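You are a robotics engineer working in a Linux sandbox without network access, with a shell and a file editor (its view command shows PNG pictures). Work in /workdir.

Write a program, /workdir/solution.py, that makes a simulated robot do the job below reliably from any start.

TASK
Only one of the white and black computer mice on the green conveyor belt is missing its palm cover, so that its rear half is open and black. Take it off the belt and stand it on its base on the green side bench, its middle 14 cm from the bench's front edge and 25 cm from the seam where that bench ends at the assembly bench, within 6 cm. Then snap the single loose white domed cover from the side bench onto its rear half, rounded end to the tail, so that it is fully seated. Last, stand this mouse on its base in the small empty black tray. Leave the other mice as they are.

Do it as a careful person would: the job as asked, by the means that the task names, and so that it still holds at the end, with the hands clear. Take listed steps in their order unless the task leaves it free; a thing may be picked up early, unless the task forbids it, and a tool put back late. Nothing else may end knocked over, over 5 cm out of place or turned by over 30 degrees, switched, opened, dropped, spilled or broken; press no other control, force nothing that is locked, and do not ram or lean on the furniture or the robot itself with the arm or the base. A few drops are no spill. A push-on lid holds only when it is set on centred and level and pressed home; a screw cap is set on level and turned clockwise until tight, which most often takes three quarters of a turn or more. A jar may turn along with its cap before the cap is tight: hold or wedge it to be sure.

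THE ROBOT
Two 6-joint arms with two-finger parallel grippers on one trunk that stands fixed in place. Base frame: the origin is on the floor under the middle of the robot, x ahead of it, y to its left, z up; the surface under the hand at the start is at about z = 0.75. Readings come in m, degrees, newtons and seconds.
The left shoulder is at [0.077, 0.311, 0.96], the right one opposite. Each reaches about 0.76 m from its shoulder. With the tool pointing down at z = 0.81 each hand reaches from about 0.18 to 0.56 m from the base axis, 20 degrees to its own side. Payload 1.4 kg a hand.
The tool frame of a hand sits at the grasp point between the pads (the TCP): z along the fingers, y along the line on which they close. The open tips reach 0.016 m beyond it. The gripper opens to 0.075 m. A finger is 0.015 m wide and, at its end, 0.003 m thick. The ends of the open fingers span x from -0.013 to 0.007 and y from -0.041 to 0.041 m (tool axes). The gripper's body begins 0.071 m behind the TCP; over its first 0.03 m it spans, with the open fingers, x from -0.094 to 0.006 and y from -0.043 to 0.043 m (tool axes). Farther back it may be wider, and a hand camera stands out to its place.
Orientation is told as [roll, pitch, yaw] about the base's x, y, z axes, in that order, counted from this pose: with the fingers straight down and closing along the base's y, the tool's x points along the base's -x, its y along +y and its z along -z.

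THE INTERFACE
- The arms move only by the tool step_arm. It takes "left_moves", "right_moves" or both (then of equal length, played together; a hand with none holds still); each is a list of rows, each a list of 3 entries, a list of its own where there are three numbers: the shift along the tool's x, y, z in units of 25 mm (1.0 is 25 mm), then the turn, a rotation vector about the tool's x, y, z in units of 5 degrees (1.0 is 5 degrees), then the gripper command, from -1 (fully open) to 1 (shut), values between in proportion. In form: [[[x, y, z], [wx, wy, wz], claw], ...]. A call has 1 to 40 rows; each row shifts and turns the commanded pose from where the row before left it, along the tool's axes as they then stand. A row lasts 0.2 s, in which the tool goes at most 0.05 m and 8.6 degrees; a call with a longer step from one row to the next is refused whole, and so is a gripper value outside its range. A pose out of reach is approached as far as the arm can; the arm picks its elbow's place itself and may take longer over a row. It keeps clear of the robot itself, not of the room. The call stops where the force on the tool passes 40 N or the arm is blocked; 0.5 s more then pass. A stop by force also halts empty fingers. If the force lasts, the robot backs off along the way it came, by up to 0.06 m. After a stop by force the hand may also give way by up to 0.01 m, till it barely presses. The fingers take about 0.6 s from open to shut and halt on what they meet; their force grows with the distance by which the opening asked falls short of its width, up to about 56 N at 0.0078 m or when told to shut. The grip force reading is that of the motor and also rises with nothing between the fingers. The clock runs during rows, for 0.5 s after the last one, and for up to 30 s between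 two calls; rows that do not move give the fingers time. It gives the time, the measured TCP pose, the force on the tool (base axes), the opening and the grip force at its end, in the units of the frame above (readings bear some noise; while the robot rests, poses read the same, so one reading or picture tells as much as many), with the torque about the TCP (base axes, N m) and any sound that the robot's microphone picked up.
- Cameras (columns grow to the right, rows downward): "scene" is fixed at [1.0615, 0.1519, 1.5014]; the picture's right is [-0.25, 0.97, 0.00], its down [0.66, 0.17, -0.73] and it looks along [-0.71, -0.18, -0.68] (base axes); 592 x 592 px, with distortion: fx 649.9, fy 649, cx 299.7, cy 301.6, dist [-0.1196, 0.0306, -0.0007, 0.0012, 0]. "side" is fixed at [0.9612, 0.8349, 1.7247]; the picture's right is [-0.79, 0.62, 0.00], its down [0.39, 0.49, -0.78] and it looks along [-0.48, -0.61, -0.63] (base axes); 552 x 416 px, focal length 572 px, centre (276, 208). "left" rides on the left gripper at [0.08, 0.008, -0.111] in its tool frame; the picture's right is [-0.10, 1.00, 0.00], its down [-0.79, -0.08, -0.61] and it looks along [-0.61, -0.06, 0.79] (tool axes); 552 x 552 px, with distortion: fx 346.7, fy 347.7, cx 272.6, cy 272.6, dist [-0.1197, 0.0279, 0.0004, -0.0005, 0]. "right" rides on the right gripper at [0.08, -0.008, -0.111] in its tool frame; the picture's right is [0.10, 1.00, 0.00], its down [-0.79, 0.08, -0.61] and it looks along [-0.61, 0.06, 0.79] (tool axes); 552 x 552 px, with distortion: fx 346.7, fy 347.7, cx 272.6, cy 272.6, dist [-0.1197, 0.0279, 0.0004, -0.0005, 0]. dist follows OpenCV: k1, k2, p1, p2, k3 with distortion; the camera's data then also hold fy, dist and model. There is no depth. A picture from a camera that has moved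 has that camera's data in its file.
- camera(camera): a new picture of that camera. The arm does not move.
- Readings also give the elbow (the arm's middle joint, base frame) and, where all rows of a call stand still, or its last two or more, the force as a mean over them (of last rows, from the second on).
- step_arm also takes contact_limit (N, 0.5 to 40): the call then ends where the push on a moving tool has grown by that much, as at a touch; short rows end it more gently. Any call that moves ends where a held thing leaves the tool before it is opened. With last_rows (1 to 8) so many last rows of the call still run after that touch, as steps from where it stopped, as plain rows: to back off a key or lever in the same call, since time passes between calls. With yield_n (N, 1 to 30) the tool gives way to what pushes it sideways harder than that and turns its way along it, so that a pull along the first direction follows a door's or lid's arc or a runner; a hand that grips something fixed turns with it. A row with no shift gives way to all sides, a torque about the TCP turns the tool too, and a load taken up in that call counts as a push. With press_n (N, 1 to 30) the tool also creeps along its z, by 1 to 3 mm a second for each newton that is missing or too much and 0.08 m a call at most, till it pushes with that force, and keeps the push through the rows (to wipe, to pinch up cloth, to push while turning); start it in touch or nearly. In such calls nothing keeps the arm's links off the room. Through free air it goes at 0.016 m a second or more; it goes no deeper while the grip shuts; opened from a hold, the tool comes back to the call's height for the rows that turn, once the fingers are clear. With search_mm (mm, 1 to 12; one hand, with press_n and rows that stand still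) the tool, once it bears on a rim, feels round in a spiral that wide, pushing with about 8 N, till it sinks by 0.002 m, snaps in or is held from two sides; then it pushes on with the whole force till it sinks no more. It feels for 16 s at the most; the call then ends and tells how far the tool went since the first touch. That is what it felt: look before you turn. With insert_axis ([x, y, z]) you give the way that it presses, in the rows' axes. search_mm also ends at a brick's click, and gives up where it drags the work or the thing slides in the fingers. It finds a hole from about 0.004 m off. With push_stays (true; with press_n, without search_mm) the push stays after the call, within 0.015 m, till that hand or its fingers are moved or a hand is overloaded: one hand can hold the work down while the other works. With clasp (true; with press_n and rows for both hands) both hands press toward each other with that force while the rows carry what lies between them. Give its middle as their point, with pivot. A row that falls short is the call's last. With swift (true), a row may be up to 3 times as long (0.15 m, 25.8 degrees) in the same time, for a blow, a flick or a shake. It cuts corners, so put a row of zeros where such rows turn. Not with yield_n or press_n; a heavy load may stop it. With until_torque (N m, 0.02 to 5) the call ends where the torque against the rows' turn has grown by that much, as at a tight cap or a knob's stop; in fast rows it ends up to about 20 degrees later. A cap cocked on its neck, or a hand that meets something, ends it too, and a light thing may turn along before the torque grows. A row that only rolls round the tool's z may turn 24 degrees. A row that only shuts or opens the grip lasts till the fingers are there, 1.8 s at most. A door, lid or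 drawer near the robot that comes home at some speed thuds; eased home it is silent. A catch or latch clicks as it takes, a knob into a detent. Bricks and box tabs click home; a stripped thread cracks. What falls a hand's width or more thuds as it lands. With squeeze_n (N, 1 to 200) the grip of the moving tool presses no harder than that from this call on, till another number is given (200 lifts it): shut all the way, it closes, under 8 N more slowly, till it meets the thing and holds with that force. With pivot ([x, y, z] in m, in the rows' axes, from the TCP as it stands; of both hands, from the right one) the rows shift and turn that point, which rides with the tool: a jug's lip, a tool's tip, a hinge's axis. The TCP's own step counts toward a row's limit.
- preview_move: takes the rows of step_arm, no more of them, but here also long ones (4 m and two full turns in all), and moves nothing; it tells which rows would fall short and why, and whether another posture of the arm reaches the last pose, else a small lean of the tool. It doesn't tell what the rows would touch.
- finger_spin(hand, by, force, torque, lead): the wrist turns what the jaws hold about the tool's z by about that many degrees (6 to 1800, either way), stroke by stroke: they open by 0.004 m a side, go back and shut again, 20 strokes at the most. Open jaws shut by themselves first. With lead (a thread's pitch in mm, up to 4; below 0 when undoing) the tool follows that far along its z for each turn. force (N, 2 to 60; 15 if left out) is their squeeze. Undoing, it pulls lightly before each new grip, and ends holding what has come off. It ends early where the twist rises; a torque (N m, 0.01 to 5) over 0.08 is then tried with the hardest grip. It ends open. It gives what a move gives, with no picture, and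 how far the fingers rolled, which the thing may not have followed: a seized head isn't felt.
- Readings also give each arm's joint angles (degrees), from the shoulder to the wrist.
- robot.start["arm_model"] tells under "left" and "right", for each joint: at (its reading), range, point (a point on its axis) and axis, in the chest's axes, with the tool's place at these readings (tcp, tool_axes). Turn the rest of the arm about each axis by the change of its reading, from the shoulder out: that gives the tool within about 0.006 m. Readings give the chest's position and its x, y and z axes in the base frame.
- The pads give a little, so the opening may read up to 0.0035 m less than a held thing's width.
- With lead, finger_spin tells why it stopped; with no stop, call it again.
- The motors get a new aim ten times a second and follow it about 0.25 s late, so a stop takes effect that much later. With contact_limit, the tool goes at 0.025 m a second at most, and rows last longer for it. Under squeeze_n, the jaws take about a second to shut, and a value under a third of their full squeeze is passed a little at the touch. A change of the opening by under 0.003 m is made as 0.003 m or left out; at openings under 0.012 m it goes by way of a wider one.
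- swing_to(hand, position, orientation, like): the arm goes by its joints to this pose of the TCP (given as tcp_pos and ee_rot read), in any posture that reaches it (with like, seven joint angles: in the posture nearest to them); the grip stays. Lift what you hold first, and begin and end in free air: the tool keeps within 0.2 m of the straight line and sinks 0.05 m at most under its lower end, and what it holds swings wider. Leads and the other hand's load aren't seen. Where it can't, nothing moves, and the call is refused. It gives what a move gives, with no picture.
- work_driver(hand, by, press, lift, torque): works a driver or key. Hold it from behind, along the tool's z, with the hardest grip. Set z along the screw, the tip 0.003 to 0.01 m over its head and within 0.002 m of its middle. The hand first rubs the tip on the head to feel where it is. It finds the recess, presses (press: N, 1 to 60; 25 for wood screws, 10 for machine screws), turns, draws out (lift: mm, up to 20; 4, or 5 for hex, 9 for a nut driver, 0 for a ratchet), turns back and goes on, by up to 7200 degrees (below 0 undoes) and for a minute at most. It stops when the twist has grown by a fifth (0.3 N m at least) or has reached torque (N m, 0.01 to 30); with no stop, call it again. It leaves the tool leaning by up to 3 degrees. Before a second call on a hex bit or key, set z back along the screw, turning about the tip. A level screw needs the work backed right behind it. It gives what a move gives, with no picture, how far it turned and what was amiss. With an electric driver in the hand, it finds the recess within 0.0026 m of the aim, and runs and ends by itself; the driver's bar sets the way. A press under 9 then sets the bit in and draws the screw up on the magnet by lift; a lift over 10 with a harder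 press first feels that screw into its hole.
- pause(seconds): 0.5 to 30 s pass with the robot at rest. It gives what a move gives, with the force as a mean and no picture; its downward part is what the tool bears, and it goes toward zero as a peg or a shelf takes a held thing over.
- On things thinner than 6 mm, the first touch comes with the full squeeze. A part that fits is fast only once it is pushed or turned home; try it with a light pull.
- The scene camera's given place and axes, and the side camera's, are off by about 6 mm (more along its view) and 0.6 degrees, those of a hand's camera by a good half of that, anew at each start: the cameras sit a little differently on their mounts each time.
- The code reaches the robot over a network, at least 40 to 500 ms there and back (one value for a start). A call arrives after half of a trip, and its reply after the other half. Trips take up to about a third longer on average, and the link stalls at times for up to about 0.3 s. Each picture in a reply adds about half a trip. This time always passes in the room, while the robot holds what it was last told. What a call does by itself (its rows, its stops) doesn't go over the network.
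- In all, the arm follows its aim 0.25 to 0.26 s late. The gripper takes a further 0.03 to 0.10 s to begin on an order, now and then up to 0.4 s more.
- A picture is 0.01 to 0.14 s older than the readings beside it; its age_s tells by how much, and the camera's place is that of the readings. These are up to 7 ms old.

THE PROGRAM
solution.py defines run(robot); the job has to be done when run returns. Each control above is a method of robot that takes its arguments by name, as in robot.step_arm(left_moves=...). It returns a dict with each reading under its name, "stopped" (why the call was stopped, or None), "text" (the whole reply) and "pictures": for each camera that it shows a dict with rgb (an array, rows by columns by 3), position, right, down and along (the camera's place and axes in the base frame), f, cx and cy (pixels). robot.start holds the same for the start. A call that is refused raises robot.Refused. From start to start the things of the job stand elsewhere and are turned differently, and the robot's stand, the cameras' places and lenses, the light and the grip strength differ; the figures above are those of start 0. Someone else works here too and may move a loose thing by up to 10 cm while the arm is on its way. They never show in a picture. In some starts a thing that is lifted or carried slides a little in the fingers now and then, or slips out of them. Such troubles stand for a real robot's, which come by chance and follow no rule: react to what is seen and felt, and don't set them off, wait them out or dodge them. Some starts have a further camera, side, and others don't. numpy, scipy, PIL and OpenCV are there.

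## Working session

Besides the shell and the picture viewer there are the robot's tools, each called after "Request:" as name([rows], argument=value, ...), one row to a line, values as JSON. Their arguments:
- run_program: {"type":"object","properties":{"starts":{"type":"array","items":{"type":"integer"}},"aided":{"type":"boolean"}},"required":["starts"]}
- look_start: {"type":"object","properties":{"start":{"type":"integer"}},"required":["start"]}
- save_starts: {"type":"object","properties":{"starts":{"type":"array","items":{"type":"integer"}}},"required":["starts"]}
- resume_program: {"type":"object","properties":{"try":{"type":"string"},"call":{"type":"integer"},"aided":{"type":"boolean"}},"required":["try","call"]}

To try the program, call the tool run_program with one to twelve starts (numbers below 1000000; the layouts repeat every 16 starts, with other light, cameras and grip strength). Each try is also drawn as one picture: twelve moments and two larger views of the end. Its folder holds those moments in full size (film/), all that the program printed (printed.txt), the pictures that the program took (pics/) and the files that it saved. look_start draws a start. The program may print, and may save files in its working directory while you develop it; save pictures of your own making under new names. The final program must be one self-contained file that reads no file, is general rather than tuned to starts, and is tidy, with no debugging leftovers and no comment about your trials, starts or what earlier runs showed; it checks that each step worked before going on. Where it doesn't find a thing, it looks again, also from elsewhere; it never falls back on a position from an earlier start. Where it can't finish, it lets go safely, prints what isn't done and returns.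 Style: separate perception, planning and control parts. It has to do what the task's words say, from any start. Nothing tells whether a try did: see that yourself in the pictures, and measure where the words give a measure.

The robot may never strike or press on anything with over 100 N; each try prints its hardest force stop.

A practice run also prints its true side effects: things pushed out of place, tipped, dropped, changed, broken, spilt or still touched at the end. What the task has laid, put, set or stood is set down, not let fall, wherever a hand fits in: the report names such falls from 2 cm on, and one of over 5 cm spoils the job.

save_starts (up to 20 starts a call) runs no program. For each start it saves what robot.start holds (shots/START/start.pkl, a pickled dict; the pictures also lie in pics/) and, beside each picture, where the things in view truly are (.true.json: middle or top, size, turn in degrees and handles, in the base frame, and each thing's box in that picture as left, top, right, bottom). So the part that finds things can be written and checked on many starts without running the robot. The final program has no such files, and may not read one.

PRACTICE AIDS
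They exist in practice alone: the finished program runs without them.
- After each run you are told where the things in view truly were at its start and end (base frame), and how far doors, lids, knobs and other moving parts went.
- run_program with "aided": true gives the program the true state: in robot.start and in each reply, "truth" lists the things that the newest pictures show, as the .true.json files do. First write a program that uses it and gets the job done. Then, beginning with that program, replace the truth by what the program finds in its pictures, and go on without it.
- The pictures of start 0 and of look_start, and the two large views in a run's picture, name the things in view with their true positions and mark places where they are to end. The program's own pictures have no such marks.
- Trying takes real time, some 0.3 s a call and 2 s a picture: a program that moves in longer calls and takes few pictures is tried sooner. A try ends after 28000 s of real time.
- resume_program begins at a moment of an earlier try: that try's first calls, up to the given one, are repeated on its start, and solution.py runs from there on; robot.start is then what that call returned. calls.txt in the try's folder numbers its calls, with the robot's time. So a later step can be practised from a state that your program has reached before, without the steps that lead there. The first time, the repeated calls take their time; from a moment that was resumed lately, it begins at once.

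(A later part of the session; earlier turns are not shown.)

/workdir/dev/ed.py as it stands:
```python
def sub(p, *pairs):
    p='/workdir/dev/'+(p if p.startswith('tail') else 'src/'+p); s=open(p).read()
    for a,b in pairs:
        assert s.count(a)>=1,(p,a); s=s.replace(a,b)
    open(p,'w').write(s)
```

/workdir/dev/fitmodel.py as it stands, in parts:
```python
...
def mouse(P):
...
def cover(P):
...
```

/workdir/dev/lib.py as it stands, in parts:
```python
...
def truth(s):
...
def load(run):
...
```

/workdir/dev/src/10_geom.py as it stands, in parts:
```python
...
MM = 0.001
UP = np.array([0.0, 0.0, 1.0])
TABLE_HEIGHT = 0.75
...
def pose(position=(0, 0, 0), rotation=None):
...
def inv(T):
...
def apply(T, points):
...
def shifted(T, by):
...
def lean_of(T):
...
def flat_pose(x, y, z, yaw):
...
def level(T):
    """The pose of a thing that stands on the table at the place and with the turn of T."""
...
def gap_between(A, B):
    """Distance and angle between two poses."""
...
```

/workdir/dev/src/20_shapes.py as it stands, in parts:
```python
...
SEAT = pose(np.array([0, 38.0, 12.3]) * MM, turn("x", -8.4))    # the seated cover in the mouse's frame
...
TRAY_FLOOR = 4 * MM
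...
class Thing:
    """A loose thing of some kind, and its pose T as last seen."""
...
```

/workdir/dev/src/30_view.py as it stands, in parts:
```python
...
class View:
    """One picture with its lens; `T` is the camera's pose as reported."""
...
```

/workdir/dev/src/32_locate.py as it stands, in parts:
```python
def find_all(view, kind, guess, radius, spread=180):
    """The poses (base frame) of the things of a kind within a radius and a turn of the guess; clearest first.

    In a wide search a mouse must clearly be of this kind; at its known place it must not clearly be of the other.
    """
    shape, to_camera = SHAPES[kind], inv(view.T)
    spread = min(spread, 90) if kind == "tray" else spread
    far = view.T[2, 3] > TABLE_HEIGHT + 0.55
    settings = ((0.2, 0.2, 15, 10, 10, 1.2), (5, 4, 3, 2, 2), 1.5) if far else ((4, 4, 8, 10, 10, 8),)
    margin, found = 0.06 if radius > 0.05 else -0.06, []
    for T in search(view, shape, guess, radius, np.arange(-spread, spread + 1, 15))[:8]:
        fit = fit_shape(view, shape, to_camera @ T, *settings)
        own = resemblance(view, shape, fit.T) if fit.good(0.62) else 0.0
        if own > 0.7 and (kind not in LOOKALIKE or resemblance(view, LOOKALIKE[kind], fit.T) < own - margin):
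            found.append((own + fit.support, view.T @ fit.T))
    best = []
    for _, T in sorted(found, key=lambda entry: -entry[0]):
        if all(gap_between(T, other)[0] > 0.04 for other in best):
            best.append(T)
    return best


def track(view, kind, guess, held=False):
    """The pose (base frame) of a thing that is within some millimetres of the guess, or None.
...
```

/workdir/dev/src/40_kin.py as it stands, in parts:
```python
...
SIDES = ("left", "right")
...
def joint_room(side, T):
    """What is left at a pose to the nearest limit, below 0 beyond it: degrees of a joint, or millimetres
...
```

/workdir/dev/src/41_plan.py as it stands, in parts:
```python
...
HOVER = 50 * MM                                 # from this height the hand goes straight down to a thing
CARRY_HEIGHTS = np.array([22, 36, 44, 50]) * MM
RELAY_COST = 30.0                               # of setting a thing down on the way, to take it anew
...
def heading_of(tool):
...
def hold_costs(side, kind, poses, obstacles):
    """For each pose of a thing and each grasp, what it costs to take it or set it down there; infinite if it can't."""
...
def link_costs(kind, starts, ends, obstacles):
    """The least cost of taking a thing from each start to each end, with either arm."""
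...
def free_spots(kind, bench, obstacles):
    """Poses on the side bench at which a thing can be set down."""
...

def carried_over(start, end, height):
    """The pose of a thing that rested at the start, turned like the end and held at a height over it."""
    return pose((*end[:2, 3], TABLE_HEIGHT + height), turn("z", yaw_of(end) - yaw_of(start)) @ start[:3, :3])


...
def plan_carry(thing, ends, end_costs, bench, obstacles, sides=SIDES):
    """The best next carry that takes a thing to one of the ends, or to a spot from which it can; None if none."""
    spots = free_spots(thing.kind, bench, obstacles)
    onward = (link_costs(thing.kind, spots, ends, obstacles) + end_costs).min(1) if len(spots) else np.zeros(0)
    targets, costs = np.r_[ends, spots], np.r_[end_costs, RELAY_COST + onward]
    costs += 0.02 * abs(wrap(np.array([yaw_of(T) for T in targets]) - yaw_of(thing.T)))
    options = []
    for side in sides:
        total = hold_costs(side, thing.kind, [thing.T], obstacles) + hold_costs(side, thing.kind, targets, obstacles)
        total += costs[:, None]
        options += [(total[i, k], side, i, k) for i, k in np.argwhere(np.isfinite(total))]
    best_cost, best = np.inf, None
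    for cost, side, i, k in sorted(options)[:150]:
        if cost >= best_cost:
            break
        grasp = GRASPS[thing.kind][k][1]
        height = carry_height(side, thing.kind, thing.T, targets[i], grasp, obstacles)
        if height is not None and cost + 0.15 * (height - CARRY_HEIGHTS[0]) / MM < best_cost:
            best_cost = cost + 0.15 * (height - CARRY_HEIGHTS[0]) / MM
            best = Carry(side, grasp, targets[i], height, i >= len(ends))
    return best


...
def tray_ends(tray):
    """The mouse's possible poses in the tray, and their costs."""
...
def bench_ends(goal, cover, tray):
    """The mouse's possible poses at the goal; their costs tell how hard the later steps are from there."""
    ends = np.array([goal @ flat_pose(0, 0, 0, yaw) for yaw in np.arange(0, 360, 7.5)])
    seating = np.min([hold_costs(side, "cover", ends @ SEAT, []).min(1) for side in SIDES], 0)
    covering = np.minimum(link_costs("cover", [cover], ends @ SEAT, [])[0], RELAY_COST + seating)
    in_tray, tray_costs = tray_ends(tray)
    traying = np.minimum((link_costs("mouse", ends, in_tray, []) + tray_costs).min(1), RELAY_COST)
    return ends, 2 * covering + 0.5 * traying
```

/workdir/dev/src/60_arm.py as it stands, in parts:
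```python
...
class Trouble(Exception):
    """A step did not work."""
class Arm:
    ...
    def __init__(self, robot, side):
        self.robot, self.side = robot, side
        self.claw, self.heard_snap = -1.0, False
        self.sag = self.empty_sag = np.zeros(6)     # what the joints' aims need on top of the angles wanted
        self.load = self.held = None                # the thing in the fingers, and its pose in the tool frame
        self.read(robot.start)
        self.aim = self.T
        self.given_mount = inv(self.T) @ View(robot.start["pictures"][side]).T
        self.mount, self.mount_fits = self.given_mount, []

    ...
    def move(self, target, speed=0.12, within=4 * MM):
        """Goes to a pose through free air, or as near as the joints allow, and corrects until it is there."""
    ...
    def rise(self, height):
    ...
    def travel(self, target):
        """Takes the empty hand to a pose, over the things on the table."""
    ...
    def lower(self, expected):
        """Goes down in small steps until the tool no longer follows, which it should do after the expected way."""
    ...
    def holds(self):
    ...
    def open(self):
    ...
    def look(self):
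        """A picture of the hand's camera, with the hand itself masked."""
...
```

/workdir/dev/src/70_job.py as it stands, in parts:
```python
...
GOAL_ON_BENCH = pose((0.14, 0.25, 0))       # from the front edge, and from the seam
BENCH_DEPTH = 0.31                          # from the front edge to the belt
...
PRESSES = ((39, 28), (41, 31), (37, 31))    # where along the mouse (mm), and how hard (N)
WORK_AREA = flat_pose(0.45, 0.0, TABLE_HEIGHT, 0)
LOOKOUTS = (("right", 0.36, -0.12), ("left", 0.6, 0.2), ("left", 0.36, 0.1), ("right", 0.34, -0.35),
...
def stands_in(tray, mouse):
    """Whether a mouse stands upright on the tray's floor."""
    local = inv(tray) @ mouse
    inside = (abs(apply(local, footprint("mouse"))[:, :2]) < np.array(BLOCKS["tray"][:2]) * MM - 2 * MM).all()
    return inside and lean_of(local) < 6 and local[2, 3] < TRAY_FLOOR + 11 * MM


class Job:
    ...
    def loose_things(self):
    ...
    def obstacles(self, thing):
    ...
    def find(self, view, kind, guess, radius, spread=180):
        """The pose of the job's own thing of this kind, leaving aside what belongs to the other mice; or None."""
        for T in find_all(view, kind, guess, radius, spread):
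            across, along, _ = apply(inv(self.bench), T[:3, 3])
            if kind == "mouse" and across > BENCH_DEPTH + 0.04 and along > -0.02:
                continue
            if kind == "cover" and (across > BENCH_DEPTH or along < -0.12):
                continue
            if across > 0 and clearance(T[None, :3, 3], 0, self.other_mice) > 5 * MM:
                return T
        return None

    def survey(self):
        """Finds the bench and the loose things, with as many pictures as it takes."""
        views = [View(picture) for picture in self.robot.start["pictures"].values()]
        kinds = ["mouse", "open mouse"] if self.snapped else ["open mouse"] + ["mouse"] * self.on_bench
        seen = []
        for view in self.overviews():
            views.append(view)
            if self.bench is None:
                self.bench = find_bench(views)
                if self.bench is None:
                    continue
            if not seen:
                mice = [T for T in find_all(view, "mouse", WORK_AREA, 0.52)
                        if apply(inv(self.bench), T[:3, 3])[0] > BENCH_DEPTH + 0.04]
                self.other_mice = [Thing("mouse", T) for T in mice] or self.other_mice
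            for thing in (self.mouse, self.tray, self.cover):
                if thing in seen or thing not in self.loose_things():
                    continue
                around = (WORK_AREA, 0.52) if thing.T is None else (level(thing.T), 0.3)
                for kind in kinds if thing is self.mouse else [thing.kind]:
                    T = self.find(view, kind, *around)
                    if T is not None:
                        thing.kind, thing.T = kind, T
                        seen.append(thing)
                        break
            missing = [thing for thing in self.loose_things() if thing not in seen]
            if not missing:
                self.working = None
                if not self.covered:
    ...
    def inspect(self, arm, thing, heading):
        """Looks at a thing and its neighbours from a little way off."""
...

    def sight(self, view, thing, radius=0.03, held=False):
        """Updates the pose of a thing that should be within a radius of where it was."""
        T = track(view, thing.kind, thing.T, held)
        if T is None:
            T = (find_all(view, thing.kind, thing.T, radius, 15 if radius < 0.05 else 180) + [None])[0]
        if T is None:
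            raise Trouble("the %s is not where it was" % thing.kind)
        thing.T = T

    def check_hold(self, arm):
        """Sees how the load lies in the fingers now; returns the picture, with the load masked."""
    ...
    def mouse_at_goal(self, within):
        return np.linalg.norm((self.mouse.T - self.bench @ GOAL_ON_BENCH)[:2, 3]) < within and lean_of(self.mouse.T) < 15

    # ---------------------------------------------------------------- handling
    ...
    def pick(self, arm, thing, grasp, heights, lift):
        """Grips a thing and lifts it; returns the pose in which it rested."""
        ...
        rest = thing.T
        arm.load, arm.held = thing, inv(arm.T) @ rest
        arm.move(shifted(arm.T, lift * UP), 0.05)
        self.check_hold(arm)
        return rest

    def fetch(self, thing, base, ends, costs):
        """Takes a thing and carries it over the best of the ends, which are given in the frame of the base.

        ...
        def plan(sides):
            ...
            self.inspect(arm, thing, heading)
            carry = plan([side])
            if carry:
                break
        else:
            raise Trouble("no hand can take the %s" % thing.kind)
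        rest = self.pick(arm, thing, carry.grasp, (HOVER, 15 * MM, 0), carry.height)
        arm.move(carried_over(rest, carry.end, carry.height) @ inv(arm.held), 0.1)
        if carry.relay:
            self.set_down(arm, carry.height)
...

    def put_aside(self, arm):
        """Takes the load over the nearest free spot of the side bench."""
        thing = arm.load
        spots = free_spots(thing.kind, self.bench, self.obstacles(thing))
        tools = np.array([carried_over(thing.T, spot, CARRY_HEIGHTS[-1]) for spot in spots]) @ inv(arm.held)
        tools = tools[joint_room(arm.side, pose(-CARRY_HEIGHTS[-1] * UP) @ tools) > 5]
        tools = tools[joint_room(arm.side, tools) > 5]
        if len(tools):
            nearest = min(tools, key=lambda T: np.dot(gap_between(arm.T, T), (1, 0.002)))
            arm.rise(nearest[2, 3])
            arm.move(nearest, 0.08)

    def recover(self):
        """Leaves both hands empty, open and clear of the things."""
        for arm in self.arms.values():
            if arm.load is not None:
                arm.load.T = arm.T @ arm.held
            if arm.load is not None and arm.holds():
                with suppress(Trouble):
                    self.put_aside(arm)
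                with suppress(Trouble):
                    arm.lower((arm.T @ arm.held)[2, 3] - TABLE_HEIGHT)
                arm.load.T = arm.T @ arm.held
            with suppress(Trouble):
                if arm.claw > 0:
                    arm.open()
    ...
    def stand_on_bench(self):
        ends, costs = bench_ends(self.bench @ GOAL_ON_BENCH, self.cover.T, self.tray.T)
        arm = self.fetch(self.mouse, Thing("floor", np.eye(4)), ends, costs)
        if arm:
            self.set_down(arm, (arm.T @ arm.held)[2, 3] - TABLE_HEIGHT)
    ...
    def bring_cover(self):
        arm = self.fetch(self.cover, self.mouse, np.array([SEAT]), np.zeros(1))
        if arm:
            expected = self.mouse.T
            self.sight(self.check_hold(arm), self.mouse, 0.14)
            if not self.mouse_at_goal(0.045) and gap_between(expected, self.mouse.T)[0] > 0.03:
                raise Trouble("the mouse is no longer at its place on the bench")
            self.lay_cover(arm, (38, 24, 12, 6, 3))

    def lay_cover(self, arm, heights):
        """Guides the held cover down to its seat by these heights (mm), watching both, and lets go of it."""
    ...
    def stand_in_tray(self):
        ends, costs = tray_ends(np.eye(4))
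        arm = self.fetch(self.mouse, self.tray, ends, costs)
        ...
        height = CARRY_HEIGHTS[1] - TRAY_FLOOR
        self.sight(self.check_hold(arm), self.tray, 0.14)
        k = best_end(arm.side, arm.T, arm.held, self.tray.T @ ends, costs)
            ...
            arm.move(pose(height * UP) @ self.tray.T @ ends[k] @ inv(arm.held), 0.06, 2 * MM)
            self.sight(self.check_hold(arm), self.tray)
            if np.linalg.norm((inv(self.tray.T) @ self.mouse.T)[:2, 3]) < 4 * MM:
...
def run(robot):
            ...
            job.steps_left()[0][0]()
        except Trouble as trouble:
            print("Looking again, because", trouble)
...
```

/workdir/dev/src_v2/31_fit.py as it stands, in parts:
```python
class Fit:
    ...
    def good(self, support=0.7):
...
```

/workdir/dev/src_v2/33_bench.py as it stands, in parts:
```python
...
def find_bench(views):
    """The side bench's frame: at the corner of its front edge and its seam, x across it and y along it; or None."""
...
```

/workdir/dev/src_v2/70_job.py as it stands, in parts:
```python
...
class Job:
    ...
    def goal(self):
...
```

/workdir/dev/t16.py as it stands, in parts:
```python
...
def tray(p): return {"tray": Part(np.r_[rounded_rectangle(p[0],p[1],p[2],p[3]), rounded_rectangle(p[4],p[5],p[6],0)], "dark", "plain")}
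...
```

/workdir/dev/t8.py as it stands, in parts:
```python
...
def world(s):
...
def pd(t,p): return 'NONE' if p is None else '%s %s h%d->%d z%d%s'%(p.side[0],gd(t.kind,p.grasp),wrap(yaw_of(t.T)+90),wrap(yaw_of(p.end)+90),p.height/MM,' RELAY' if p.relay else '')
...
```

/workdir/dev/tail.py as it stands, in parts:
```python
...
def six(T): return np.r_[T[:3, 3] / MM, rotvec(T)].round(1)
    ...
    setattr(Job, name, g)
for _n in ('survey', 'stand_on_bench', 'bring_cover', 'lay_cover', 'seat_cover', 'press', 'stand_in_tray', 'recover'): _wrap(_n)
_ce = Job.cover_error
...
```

```bash
cd /workdir/dev; export OMP_NUM_THREADS=1 OPENBLAS_NUM_THREADS=1; python - <<'E'
from ed import sub
sub('32_locate.py',
('''    margin, found = 0.06 if radius > 0.05 else -0.06, []
''','''    support, margin = (0.75, 0.06) if radius > 0.05 else (0.62, -0.06)
    found = []
'''),('fit.good(0.62) else','fit.good(support) else'))
sub('41_plan.py',
('''def carried_over(start, end, height):
    """The pose of a thing that rested at the start, turned like the end and held at a height over it."""
    return pose((*end[:2, 3], TABLE_HEIGHT + height),''','''def carried_over(start, end, height, table=TABLE_HEIGHT):
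    """The pose of a thing that rested at the start, turned like the end and held over it at a height from the table."""
    return pose((*end[:2, 3], table + height),'''))
sub('60_arm.py',
('''        self.load = self.held = None                # the thing in the fingers, and its pose in the tool frame
''','''        self.load = self.held = None                # the thing in the fingers, and its pose in the tool frame
        self.way_back = None                        # the tool's pose after it had lifted the load, and by how much
'''))
sub('70_job.py',
('''    return inside and lean_of(local) < 6 and local[2, 3] < TRAY_FLOOR + 11 * MM''','''    return bool(inside and lean_of(local) < 6 and local[2, 3] < TRAY_FLOOR + 8 * MM)'''),
('''            if kind == "cover" and (across > BENCH_DEPTH or along < -0.12):
                continue
''','''            if (kind == "cover" and along < -0.12) or (kind in ("cover", "tray") and across > BENCH_DEPTH + 0.02):
                continue
'''),
('''        kinds = ["mouse", "open mouse"] if self.snapped else ["open mouse"] + ["mouse"] * self.on_bench
''','''        kinds = ["mouse", "open mouse"] if self.snapped else ["open mouse"] + ["mouse"] * self.on_bench
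'''),
('''                around = (WORK_AREA, 0.52) if thing.T is None else (level(thing.T), 0.3)
''',''),
('T = self.find(view, kind, *around)','T = self.find(view, kind, WORK_AREA, WORK_RADIUS)'),
('find_all(view, "mouse", WORK_AREA, 0.52)','find_all(view, "mouse", WORK_AREA, WORK_RADIUS)'),
('WORK_AREA = flat_pose(0.45, 0.0, TABLE_HEIGHT, 0)','WORK_AREA, WORK_RADIUS = flat_pose(0.45, 0.0, TABLE_HEIGHT, 0), 0.52'),
('''    def sight(self, view, thing, radius=0.03, held=False):
        """Updates the pose of a thing that should be within a radius of where it was."""
        T = track(view, thing.kind, thing.T, held)
        if T is None:
            T = (find_all(view, thing.kind, thing.T, radius, 15 if radius < 0.05 else 180) + [None])[0]
''','''    def rehearse(self, arm, base, tool):
        """Sees a thing with the empty hand held much as it will be with its load, which will then hide some of it."""
        self.inspect(arm, base, heading_of(base.T @ tool))
        arm.travel(pose(HOVER * UP) @ base.T @ tool)
        self.sight(arm.look(), base)

    def sight(self, view, thing, held=False):
        """Updates the pose of a thing that should be close to where it was."""
        T = track(view, thing.kind, thing.T, held)
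        if T is None:
            T = (find_all(view, thing.kind, thing.T, 0.04, 15) + [None])[0]
'''),
('''        return np.linalg.norm((self.mouse.T - self.bench @ GOAL_ON_BENCH)[:2, 3]) < within and lean_of(self.mouse.T) < 15
''','''        miss = np.linalg.norm((self.mouse.T - self.bench @ GOAL_ON_BENCH)[:2, 3])
        return bool(miss < within and lean_of(self.mouse.T) < 15)
'''),
('''        arm.move(shifted(arm.T, lift * UP), 0.05)
''','''        arm.way_back = shifted(arm.T, lift * UP), lift
        arm.move(arm.way_back[0], 0.05)
'''),
('''            carry = plan([side])
            if carry:
''','''            carry = plan([side])
            if carry and not carry.relay and base in self.loose_things():
                self.rehearse(arm, base, inv(base.T) @ carry.end @ carry.grasp)
                carry = plan([side])
            if carry:
'''),
('''        arm.move(carried_over(rest, carry.end, carry.height) @ inv(arm.held), 0.1)
''','''        table = TABLE_HEIGHT if carry.relay else base.T[2, 3]
        arm.move(carried_over(rest, carry.end, carry.height, table) @ inv(arm.held), 0.1)
'''),
('''    def put_aside(self, arm):
        """Takes the load over the nearest free spot of the side bench."""
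        thing = arm.load
        spots = free_spots(thing.kind, self.bench, self.obstacles(thing))
        tools = np.array([carried_over(thing.T, spot, CARRY_HEIGHTS[-1]) for spot in spots]) @ inv(arm.held)
        tools = tools[joint_room(arm.side, pose(-CARRY_HEIGHTS[-1] * UP) @ tools) > 5]
        tools = tools[joint_room(arm.side, tools) > 5]
        if len(tools):
            nearest = min(tools, key=lambda T: np.dot(gap_between(arm.T, T), (1, 0.002)))
            arm.rise(nearest[2, 3])
            arm.move(nearest, 0.08)

    def recover(self):
        """Leaves both hands empty, open and clear of the things."""
        for arm in self.arms.values():
            if arm.load is not None:
                arm.load.T = arm.T @ arm.held
            if arm.load is not None and arm.holds():
                with suppress(Trouble):
                    self.put_aside(arm)
                with suppress(Trouble):
                    arm.lower((arm.T @ arm.held)[2, 3] - TABLE_HEIGHT)
                arm.load.T = arm.T @ arm.held
            with suppress(Trouble):
''','''    def recover(self):
        """Takes a load back to where it came from, and leaves both hands empty, open and clear of the things."""
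        for arm in self.arms.values():
            if arm.load is not None and arm.holds():
                lifted, lift = arm.way_back
                with suppress(Trouble):
                    arm.rise(lifted[2, 3])
                    arm.move(lifted, 0.1)
                with suppress(Trouble):
                    arm.lower(lift)
            with suppress(Trouble):
'''),
('''        ends, costs = bench_ends(self.bench @ GOAL_ON_BENCH, self.cover.T, self.tray.T)
        arm = self.fetch(self.mouse, Thing("floor", np.eye(4)), ends, costs)
''','''        goal = Thing("goal", self.bench @ GOAL_ON_BENCH)
        arm = self.fetch(self.mouse, goal, *bench_ends(goal.T, self.cover.T, self.tray.T))
'''),
('''        arm = self.fetch(self.cover, self.mouse, np.array([SEAT]), np.zeros(1))
        if arm:
            expected = self.mouse.T
            self.sight(self.check_hold(arm), self.mouse, 0.14)
            if not self.mouse_at_goal(0.045) and gap_between(expected, self.mouse.T)[0] > 0.03:
                raise Trouble("the mouse is no longer at its place on the bench")
            self.lay_cover(arm, (38, 24, 12, 6, 3))
''','''        arm = self.fetch(self.cover, self.mouse, np.array([SEAT]), np.zeros(1))
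        if arm:
            self.sight(self.check_hold(arm), self.mouse)
            self.lay_cover(arm, (38, 24, 12, 6, 3))
'''),
('''        self.inspect(arm, base, heading_of(base.T @ tool))
        arm.travel(pose(HOVER * UP) @ base.T @ tool)
''','''        expected = base.T
        self.inspect(arm, base, heading_of(base.T @ tool))
        if gap_between(expected, base.T)[0] > 0.045 or gap_between(expected, base.T)[1] > 15:
            raise Trouble("the %s has moved" % base.kind)
        arm.travel(pose(HOVER * UP) @ base.T @ tool)
'''),
('self.sight(self.check_hold(arm), self.tray, 0.14)','self.sight(self.check_hold(arm), self.tray)'),
('ends, costs = tray_ends(np.eye(4))','ends, costs = TRAY_ENDS, TRAY_COSTS'),
)
E
grep -n "tray_ends\|TRAY_ENDS" -r src; sed -n '/def stand_in_tray/,/def check_tray/p' src/70_job.py; cat t8.py
```

```text
src/70_job.py:344:        ends, costs = TRAY_ENDS, TRAY_COSTS
src/41_plan.py:187:def tray_ends(tray):
src/41_plan.py:199:    in_tray, tray_costs = tray_ends(tray)
    def stand_in_tray(self):
        ends, costs = TRAY_ENDS, TRAY_COSTS
        arm = self.fetch(self.mouse, self.tray, ends, costs)
        if not arm:
            return
        height = CARRY_HEIGHTS[1] - TRAY_FLOOR
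        self.sight(self.check_hold(arm), self.tray)
        k = best_end(arm.side, arm.T, arm.held, self.tray.T @ ends, costs)
        if k is None:
            raise Trouble("the tray is out of reach")
        for _ in range(4):
            arm.move(pose(height * UP) @ self.tray.T @ ends[k] @ inv(arm.held), 0.06, 2 * MM)
            self.sight(self.check_hold(arm), self.tray)
            if np.linalg.norm((inv(self.tray.T) @ self.mouse.T)[:2, 3]) < 4 * MM:
                break
        self.set_down(arm, height)
        self.check_tray(arm)

    def check_tray(self, arm):
from lib import *
def world(s):
    T=truth(s); bx,by=T['side bench']['top'][:2]; bench=flat_pose(bx-.14,by-.24,.75,0)
    m=T['loose-covered mouse']; mouse=Thing('open mouse',flat_pose(*m['centre'][:2],.753,m['yaw'])); cover=Thing('cover',flat_pose(bx,by-.15,.75,-90))
    tray=Thing('tray',flat_pose(*T['black tray']['top'][:2],.75,T['black tray']['yaw']))
    others=[Thing('mouse',flat_pose(bx+.26,by+.22,.753,-104)),Thing('mouse',flat_pose(bx+.248,by-.093,.753,-105))]
    return bench,mouse,cover,tray,others
def gd(kind,g):
    tip=apply(g if kind!='cover' else SEAT@g,[0,0,.016])/MM; G=g if kind!='cover' else SEAT@g
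    return 'y%d h%d t%d'%(tip[1],heading_of(G),np.degrees(np.arccos(-G[2,2])).round())
def pd(t,p): return 'NONE' if p is None else '%s %s h%d->%d z%d%s'%(p.side[0],gd(t.kind,p.grasp),wrap(yaw_of(t.T)+90),wrap(yaw_of(p.end)+90),p.height/MM,' RELAY' if p.relay else '')
if __name__=='__main__':
  print([(round(c,1),gd('mouse',g)) for c,g in GRASPS['mouse']])
  for s in range(16):
    bench,mouse,cover,tray,others=world(s); goal=bench@pose((.14,.25,0)); t0=time.time(); o=[]
    def go(t,ends,costs,obs):
        for _ in range(3):
            p=plan_carry(t,ends,costs,bench,obs); o.append(pd(t,p))
            if p is None: return False
            t.T=p.end
            if not p.relay: return True
    if go(mouse,*bench_ends(goal,cover.T,tray.T),others+[cover,tray]):
        go(cover,np.array([mouse.T@SEAT]),np.zeros(1),others+[mouse,tray]); mouse.kind='mouse'
        go(mouse,*tray_ends(tray.T),others+[tray])
    print(s,' | '.join(o),round(time.time()-t0,1))
```

```bash
cd /workdir/dev; export OMP_NUM_THREADS=1 OPENBLAS_NUM_THREADS=1; cat > t19.py <<'E'
from lib import *
for s in range(int(sys.argv[1]),36,2):
    st=pickle.load(open(f'/workdir/shots/{s}/start.pkl','rb')); bx,by=truth(s)['side bench']['top'][:2]
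    b=find_bench([View(p) for p in st['pictures'].values()])
    print(s,None if b is None else ((apply(b,(.14,.25,0))[:2]-[bx,by+.01])/MM).round().astype(int).tolist(),end='; ')
E
(python t19.py 0 > /tmp/a & python t19.py 1 > /tmp/b; wait); cat /tmp/a /tmp/b; echo; grep -E "plan|TROUBLE|lowered" /workdir/runs/020_start31/out.txt | cut -c1-150; python -c "
from lib import *
print(truth(31)['side bench'])"
```

```text
0 [17, 1]; 2 [-3, -3]; 4 [6, -7]; 6 [-7, -3]; 8 [8, 7]; 10 [2, -5]; 12 [8, 3]; 14 [8, 9]; 16 [-1, -11]; 18 [5, -4]; 20 [-8, -4]; 22 [-3, -6]; 24 [-6, -1]; 26 [-4, 1]; 28 [6, 3]; 30 [12, 4]; 32 [1, 5]; 34 [4, 1]; 1 [3, -6]; 3 [-2, -6]; 5 [7, 4]; 7 [3, -5]; 9 [-11, -3]; 11 [-7, -2]; 13 [3, -2]; 15 [6, -6]; 17 [5, -16]; 19 [2, 2]; 21 [1, 12]; 23 [6, -1]; 25 [-4, -8]; 27 [-2, -8]; 29 [-10, 0]; 31 [-5, 3]; 33 [1, -10]; 35 [7, -3]; 
  plan 4 open mouse (625 192 750 h-40 l0) left y32 h89 t36 -> (324 142 750 h-90 l0) z22  room 30
  plan 7 open mouse (651 183 760 h-41 l3) left y36 h89 t42 -> (324 142 750 h-97 l0) z22  room 33
lowered 36 expected 24 went 22 F [0.7, 1.5, 2.4, 4.3, 5.0]
  plan 40 cover (323 -16 749 h0 l0) None
  plan 45 cover (338 -1 753 h1 l3) right y24 h89 t0 -> (364 -47 750 h0 l0) z22 RELAY room 32
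lowered 68 expected 22 went 18 F [1.3, 0.8, 1.7, 3.4, 4.9]
  plan 72 cover (364 -45 755 h0 l3) left y24 h89 t0 -> (313 131 773 h-95 l11) z50  room 42
  plan 77 cover (363 -82 753 h-1 l2) left y24 h89 t0 -> (313 131 773 h-95 l11) z50  room 40
   TROUBLE 98 the open mouse is not where it was ['bring_cover', 'sight']
lowered 116 expected 51 went 47 F [1.5, 2.2, 2.1, 3.2, 5.0]
{'name': 'side bench', 'top': [0.34, 0.13, 0.75], 'size': [0.42, 0.25], 'yaw': -90.0, 'box': [132, 186, 552, 402]}
```

```bash
cd /workdir/dev; export OMP_NUM_THREADS=1 OPENBLAS_NUM_THREADS=1; python - <<'E'
from ed import sub
sub('41_plan.py',('''def tray_ends(tray):
    """The mouse's possible poses in the tray, and their costs."""
    turns = np.arange(-45, 46, 7.5)
    ends = [tray @ flat_pose(0, 0, TRAY_FLOOR, yaw + half) for half in (0, 180) for yaw in turns]
''','''def tray_ends():
    """The mouse's possible poses in the tray's frame, and their costs."""
    turns = np.arange(-45, 46, 7.5)
    ends = [flat_pose(0, 0, TRAY_FLOOR, yaw + half) for half in (0, 180) for yaw in turns]
'''),('''    """The mouse's possible poses at the goal; their costs tell how hard the later steps are from there."""
    ends = np.array([goal @ flat_pose(0, 0, 0, yaw) for yaw in np.arange(0, 360, 7.5)])
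''','''    """The mouse's possible poses in the goal's frame; their costs tell how hard the later steps are from there."""
    turns = np.array([flat_pose(0, 0, 0, yaw) for yaw in np.arange(0, 360, 7.5)])
    ends = goal @ turns
'''),('''    in_tray, tray_costs = tray_ends(tray)
    traying = np.minimum((link_costs("mouse", ends, in_tray, []) + tray_costs).min(1), RELAY_COST)
    return ends,''','''    in_tray, tray_costs = tray_ends()
    traying = np.minimum((link_costs("mouse", ends, tray @ in_tray, []) + tray_costs).min(1), RELAY_COST)
    return turns,'''))
sub('70_job.py',('ends, costs = TRAY_ENDS, TRAY_COSTS','ends, costs = tray_ends()'))
E
sed -n '/^lowered 36/,/plan 45/p' /workdir/runs/020_start31/out.txt | cut -c1-150; python - <<'E'
from t8 import *
L,V=load('020_start31')
M=[e for e in L if e['kind']=='track' and e['what']=='open mouse' and e['n']<=40][-1]['T']; print(six(M))
bench,mouse,cover,tray,others=world(15); cover.T=flat_pose(.323,-.016,.749,-90); mouse.T=M
obs=others+[mouse,tray]
for side in SIDES:
    print(hold_costs(side,'cover',[cover.T],obs),hold_costs(side,'cover',[M@SEAT],obs),hold_costs(side,'cover',[M@SEAT],[]))
print(pd(cover,plan_carry(cover,np.array([M@SEAT]),np.zeros(1),bench,obs)))
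E
```

```text
lowered 36 expected 24 went 22 F [0.7, 1.5, 2.4, 4.3, 5.0]
      . 40 open mouse ['0.92/201', '0.93/200'] [-4.1  0.4  2.5 -2.4  0.8  0.1]
# 40 t=76 bring_cover
  plan 40 cover (323 -16 749 h0 l0) None
    ? 45 cover 0.045 ['(338 -1 753 h1 l3)'] 0.1s
    ? 45 open mouse 0.045 ['(317 169 763 h-95 l4)'] 0.1s
  plan 45 cover (338 -1 753 h1 l3) right y24 h89 t0 -> (364 -47 750 h0 l0) z22 RELAY room 32
[327.6 141.8 754.4  -6.1  -0.2 172.3]
[[0.34 1.6   inf  inf  inf  inf  inf  inf  inf  inf]] [[inf inf inf inf inf inf inf inf inf inf]] [[ 0.    1.6   2.    4.    6.   19.38 16.68   inf   inf   inf]]
[[0.34 1.6   inf  inf  inf  inf  inf  inf  inf  inf]] [[inf inf inf inf inf inf inf inf inf inf]] [[inf inf inf inf inf inf inf 12. 14. 16.]]
NONE
```

```bash
cd /workdir/dev; export OMP_NUM_THREADS=1 OPENBLAS_NUM_THREADS=1; python - <<'E'
from ed import sub
sub('41_plan.py',('''    onward = (link_costs(thing.kind, spots, ends, obstacles) + end_costs).min(1) if len(spots) else np.zeros(0)
''','''    around = [other for other in obstacles if other.kind != "open mouse"]       # the cover may be put on that
    onward = (link_costs(thing.kind, spots, ends, around) + end_costs).min(1) if len(spots) else np.zeros(0)
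'''),('hold_costs(side, thing.kind, targets, obstacles)','hold_costs(side, thing.kind, targets, around)'))
sub('70_job.py',('except Trouble as trouble:','except (Trouble, ValueError) as trouble:'))
sub('tail.py',("for _n in ('survey',","for _n in ('rehearse', 'survey',"))
E
./build.sh tail.py
```

```text
1507 ../solution.py
```

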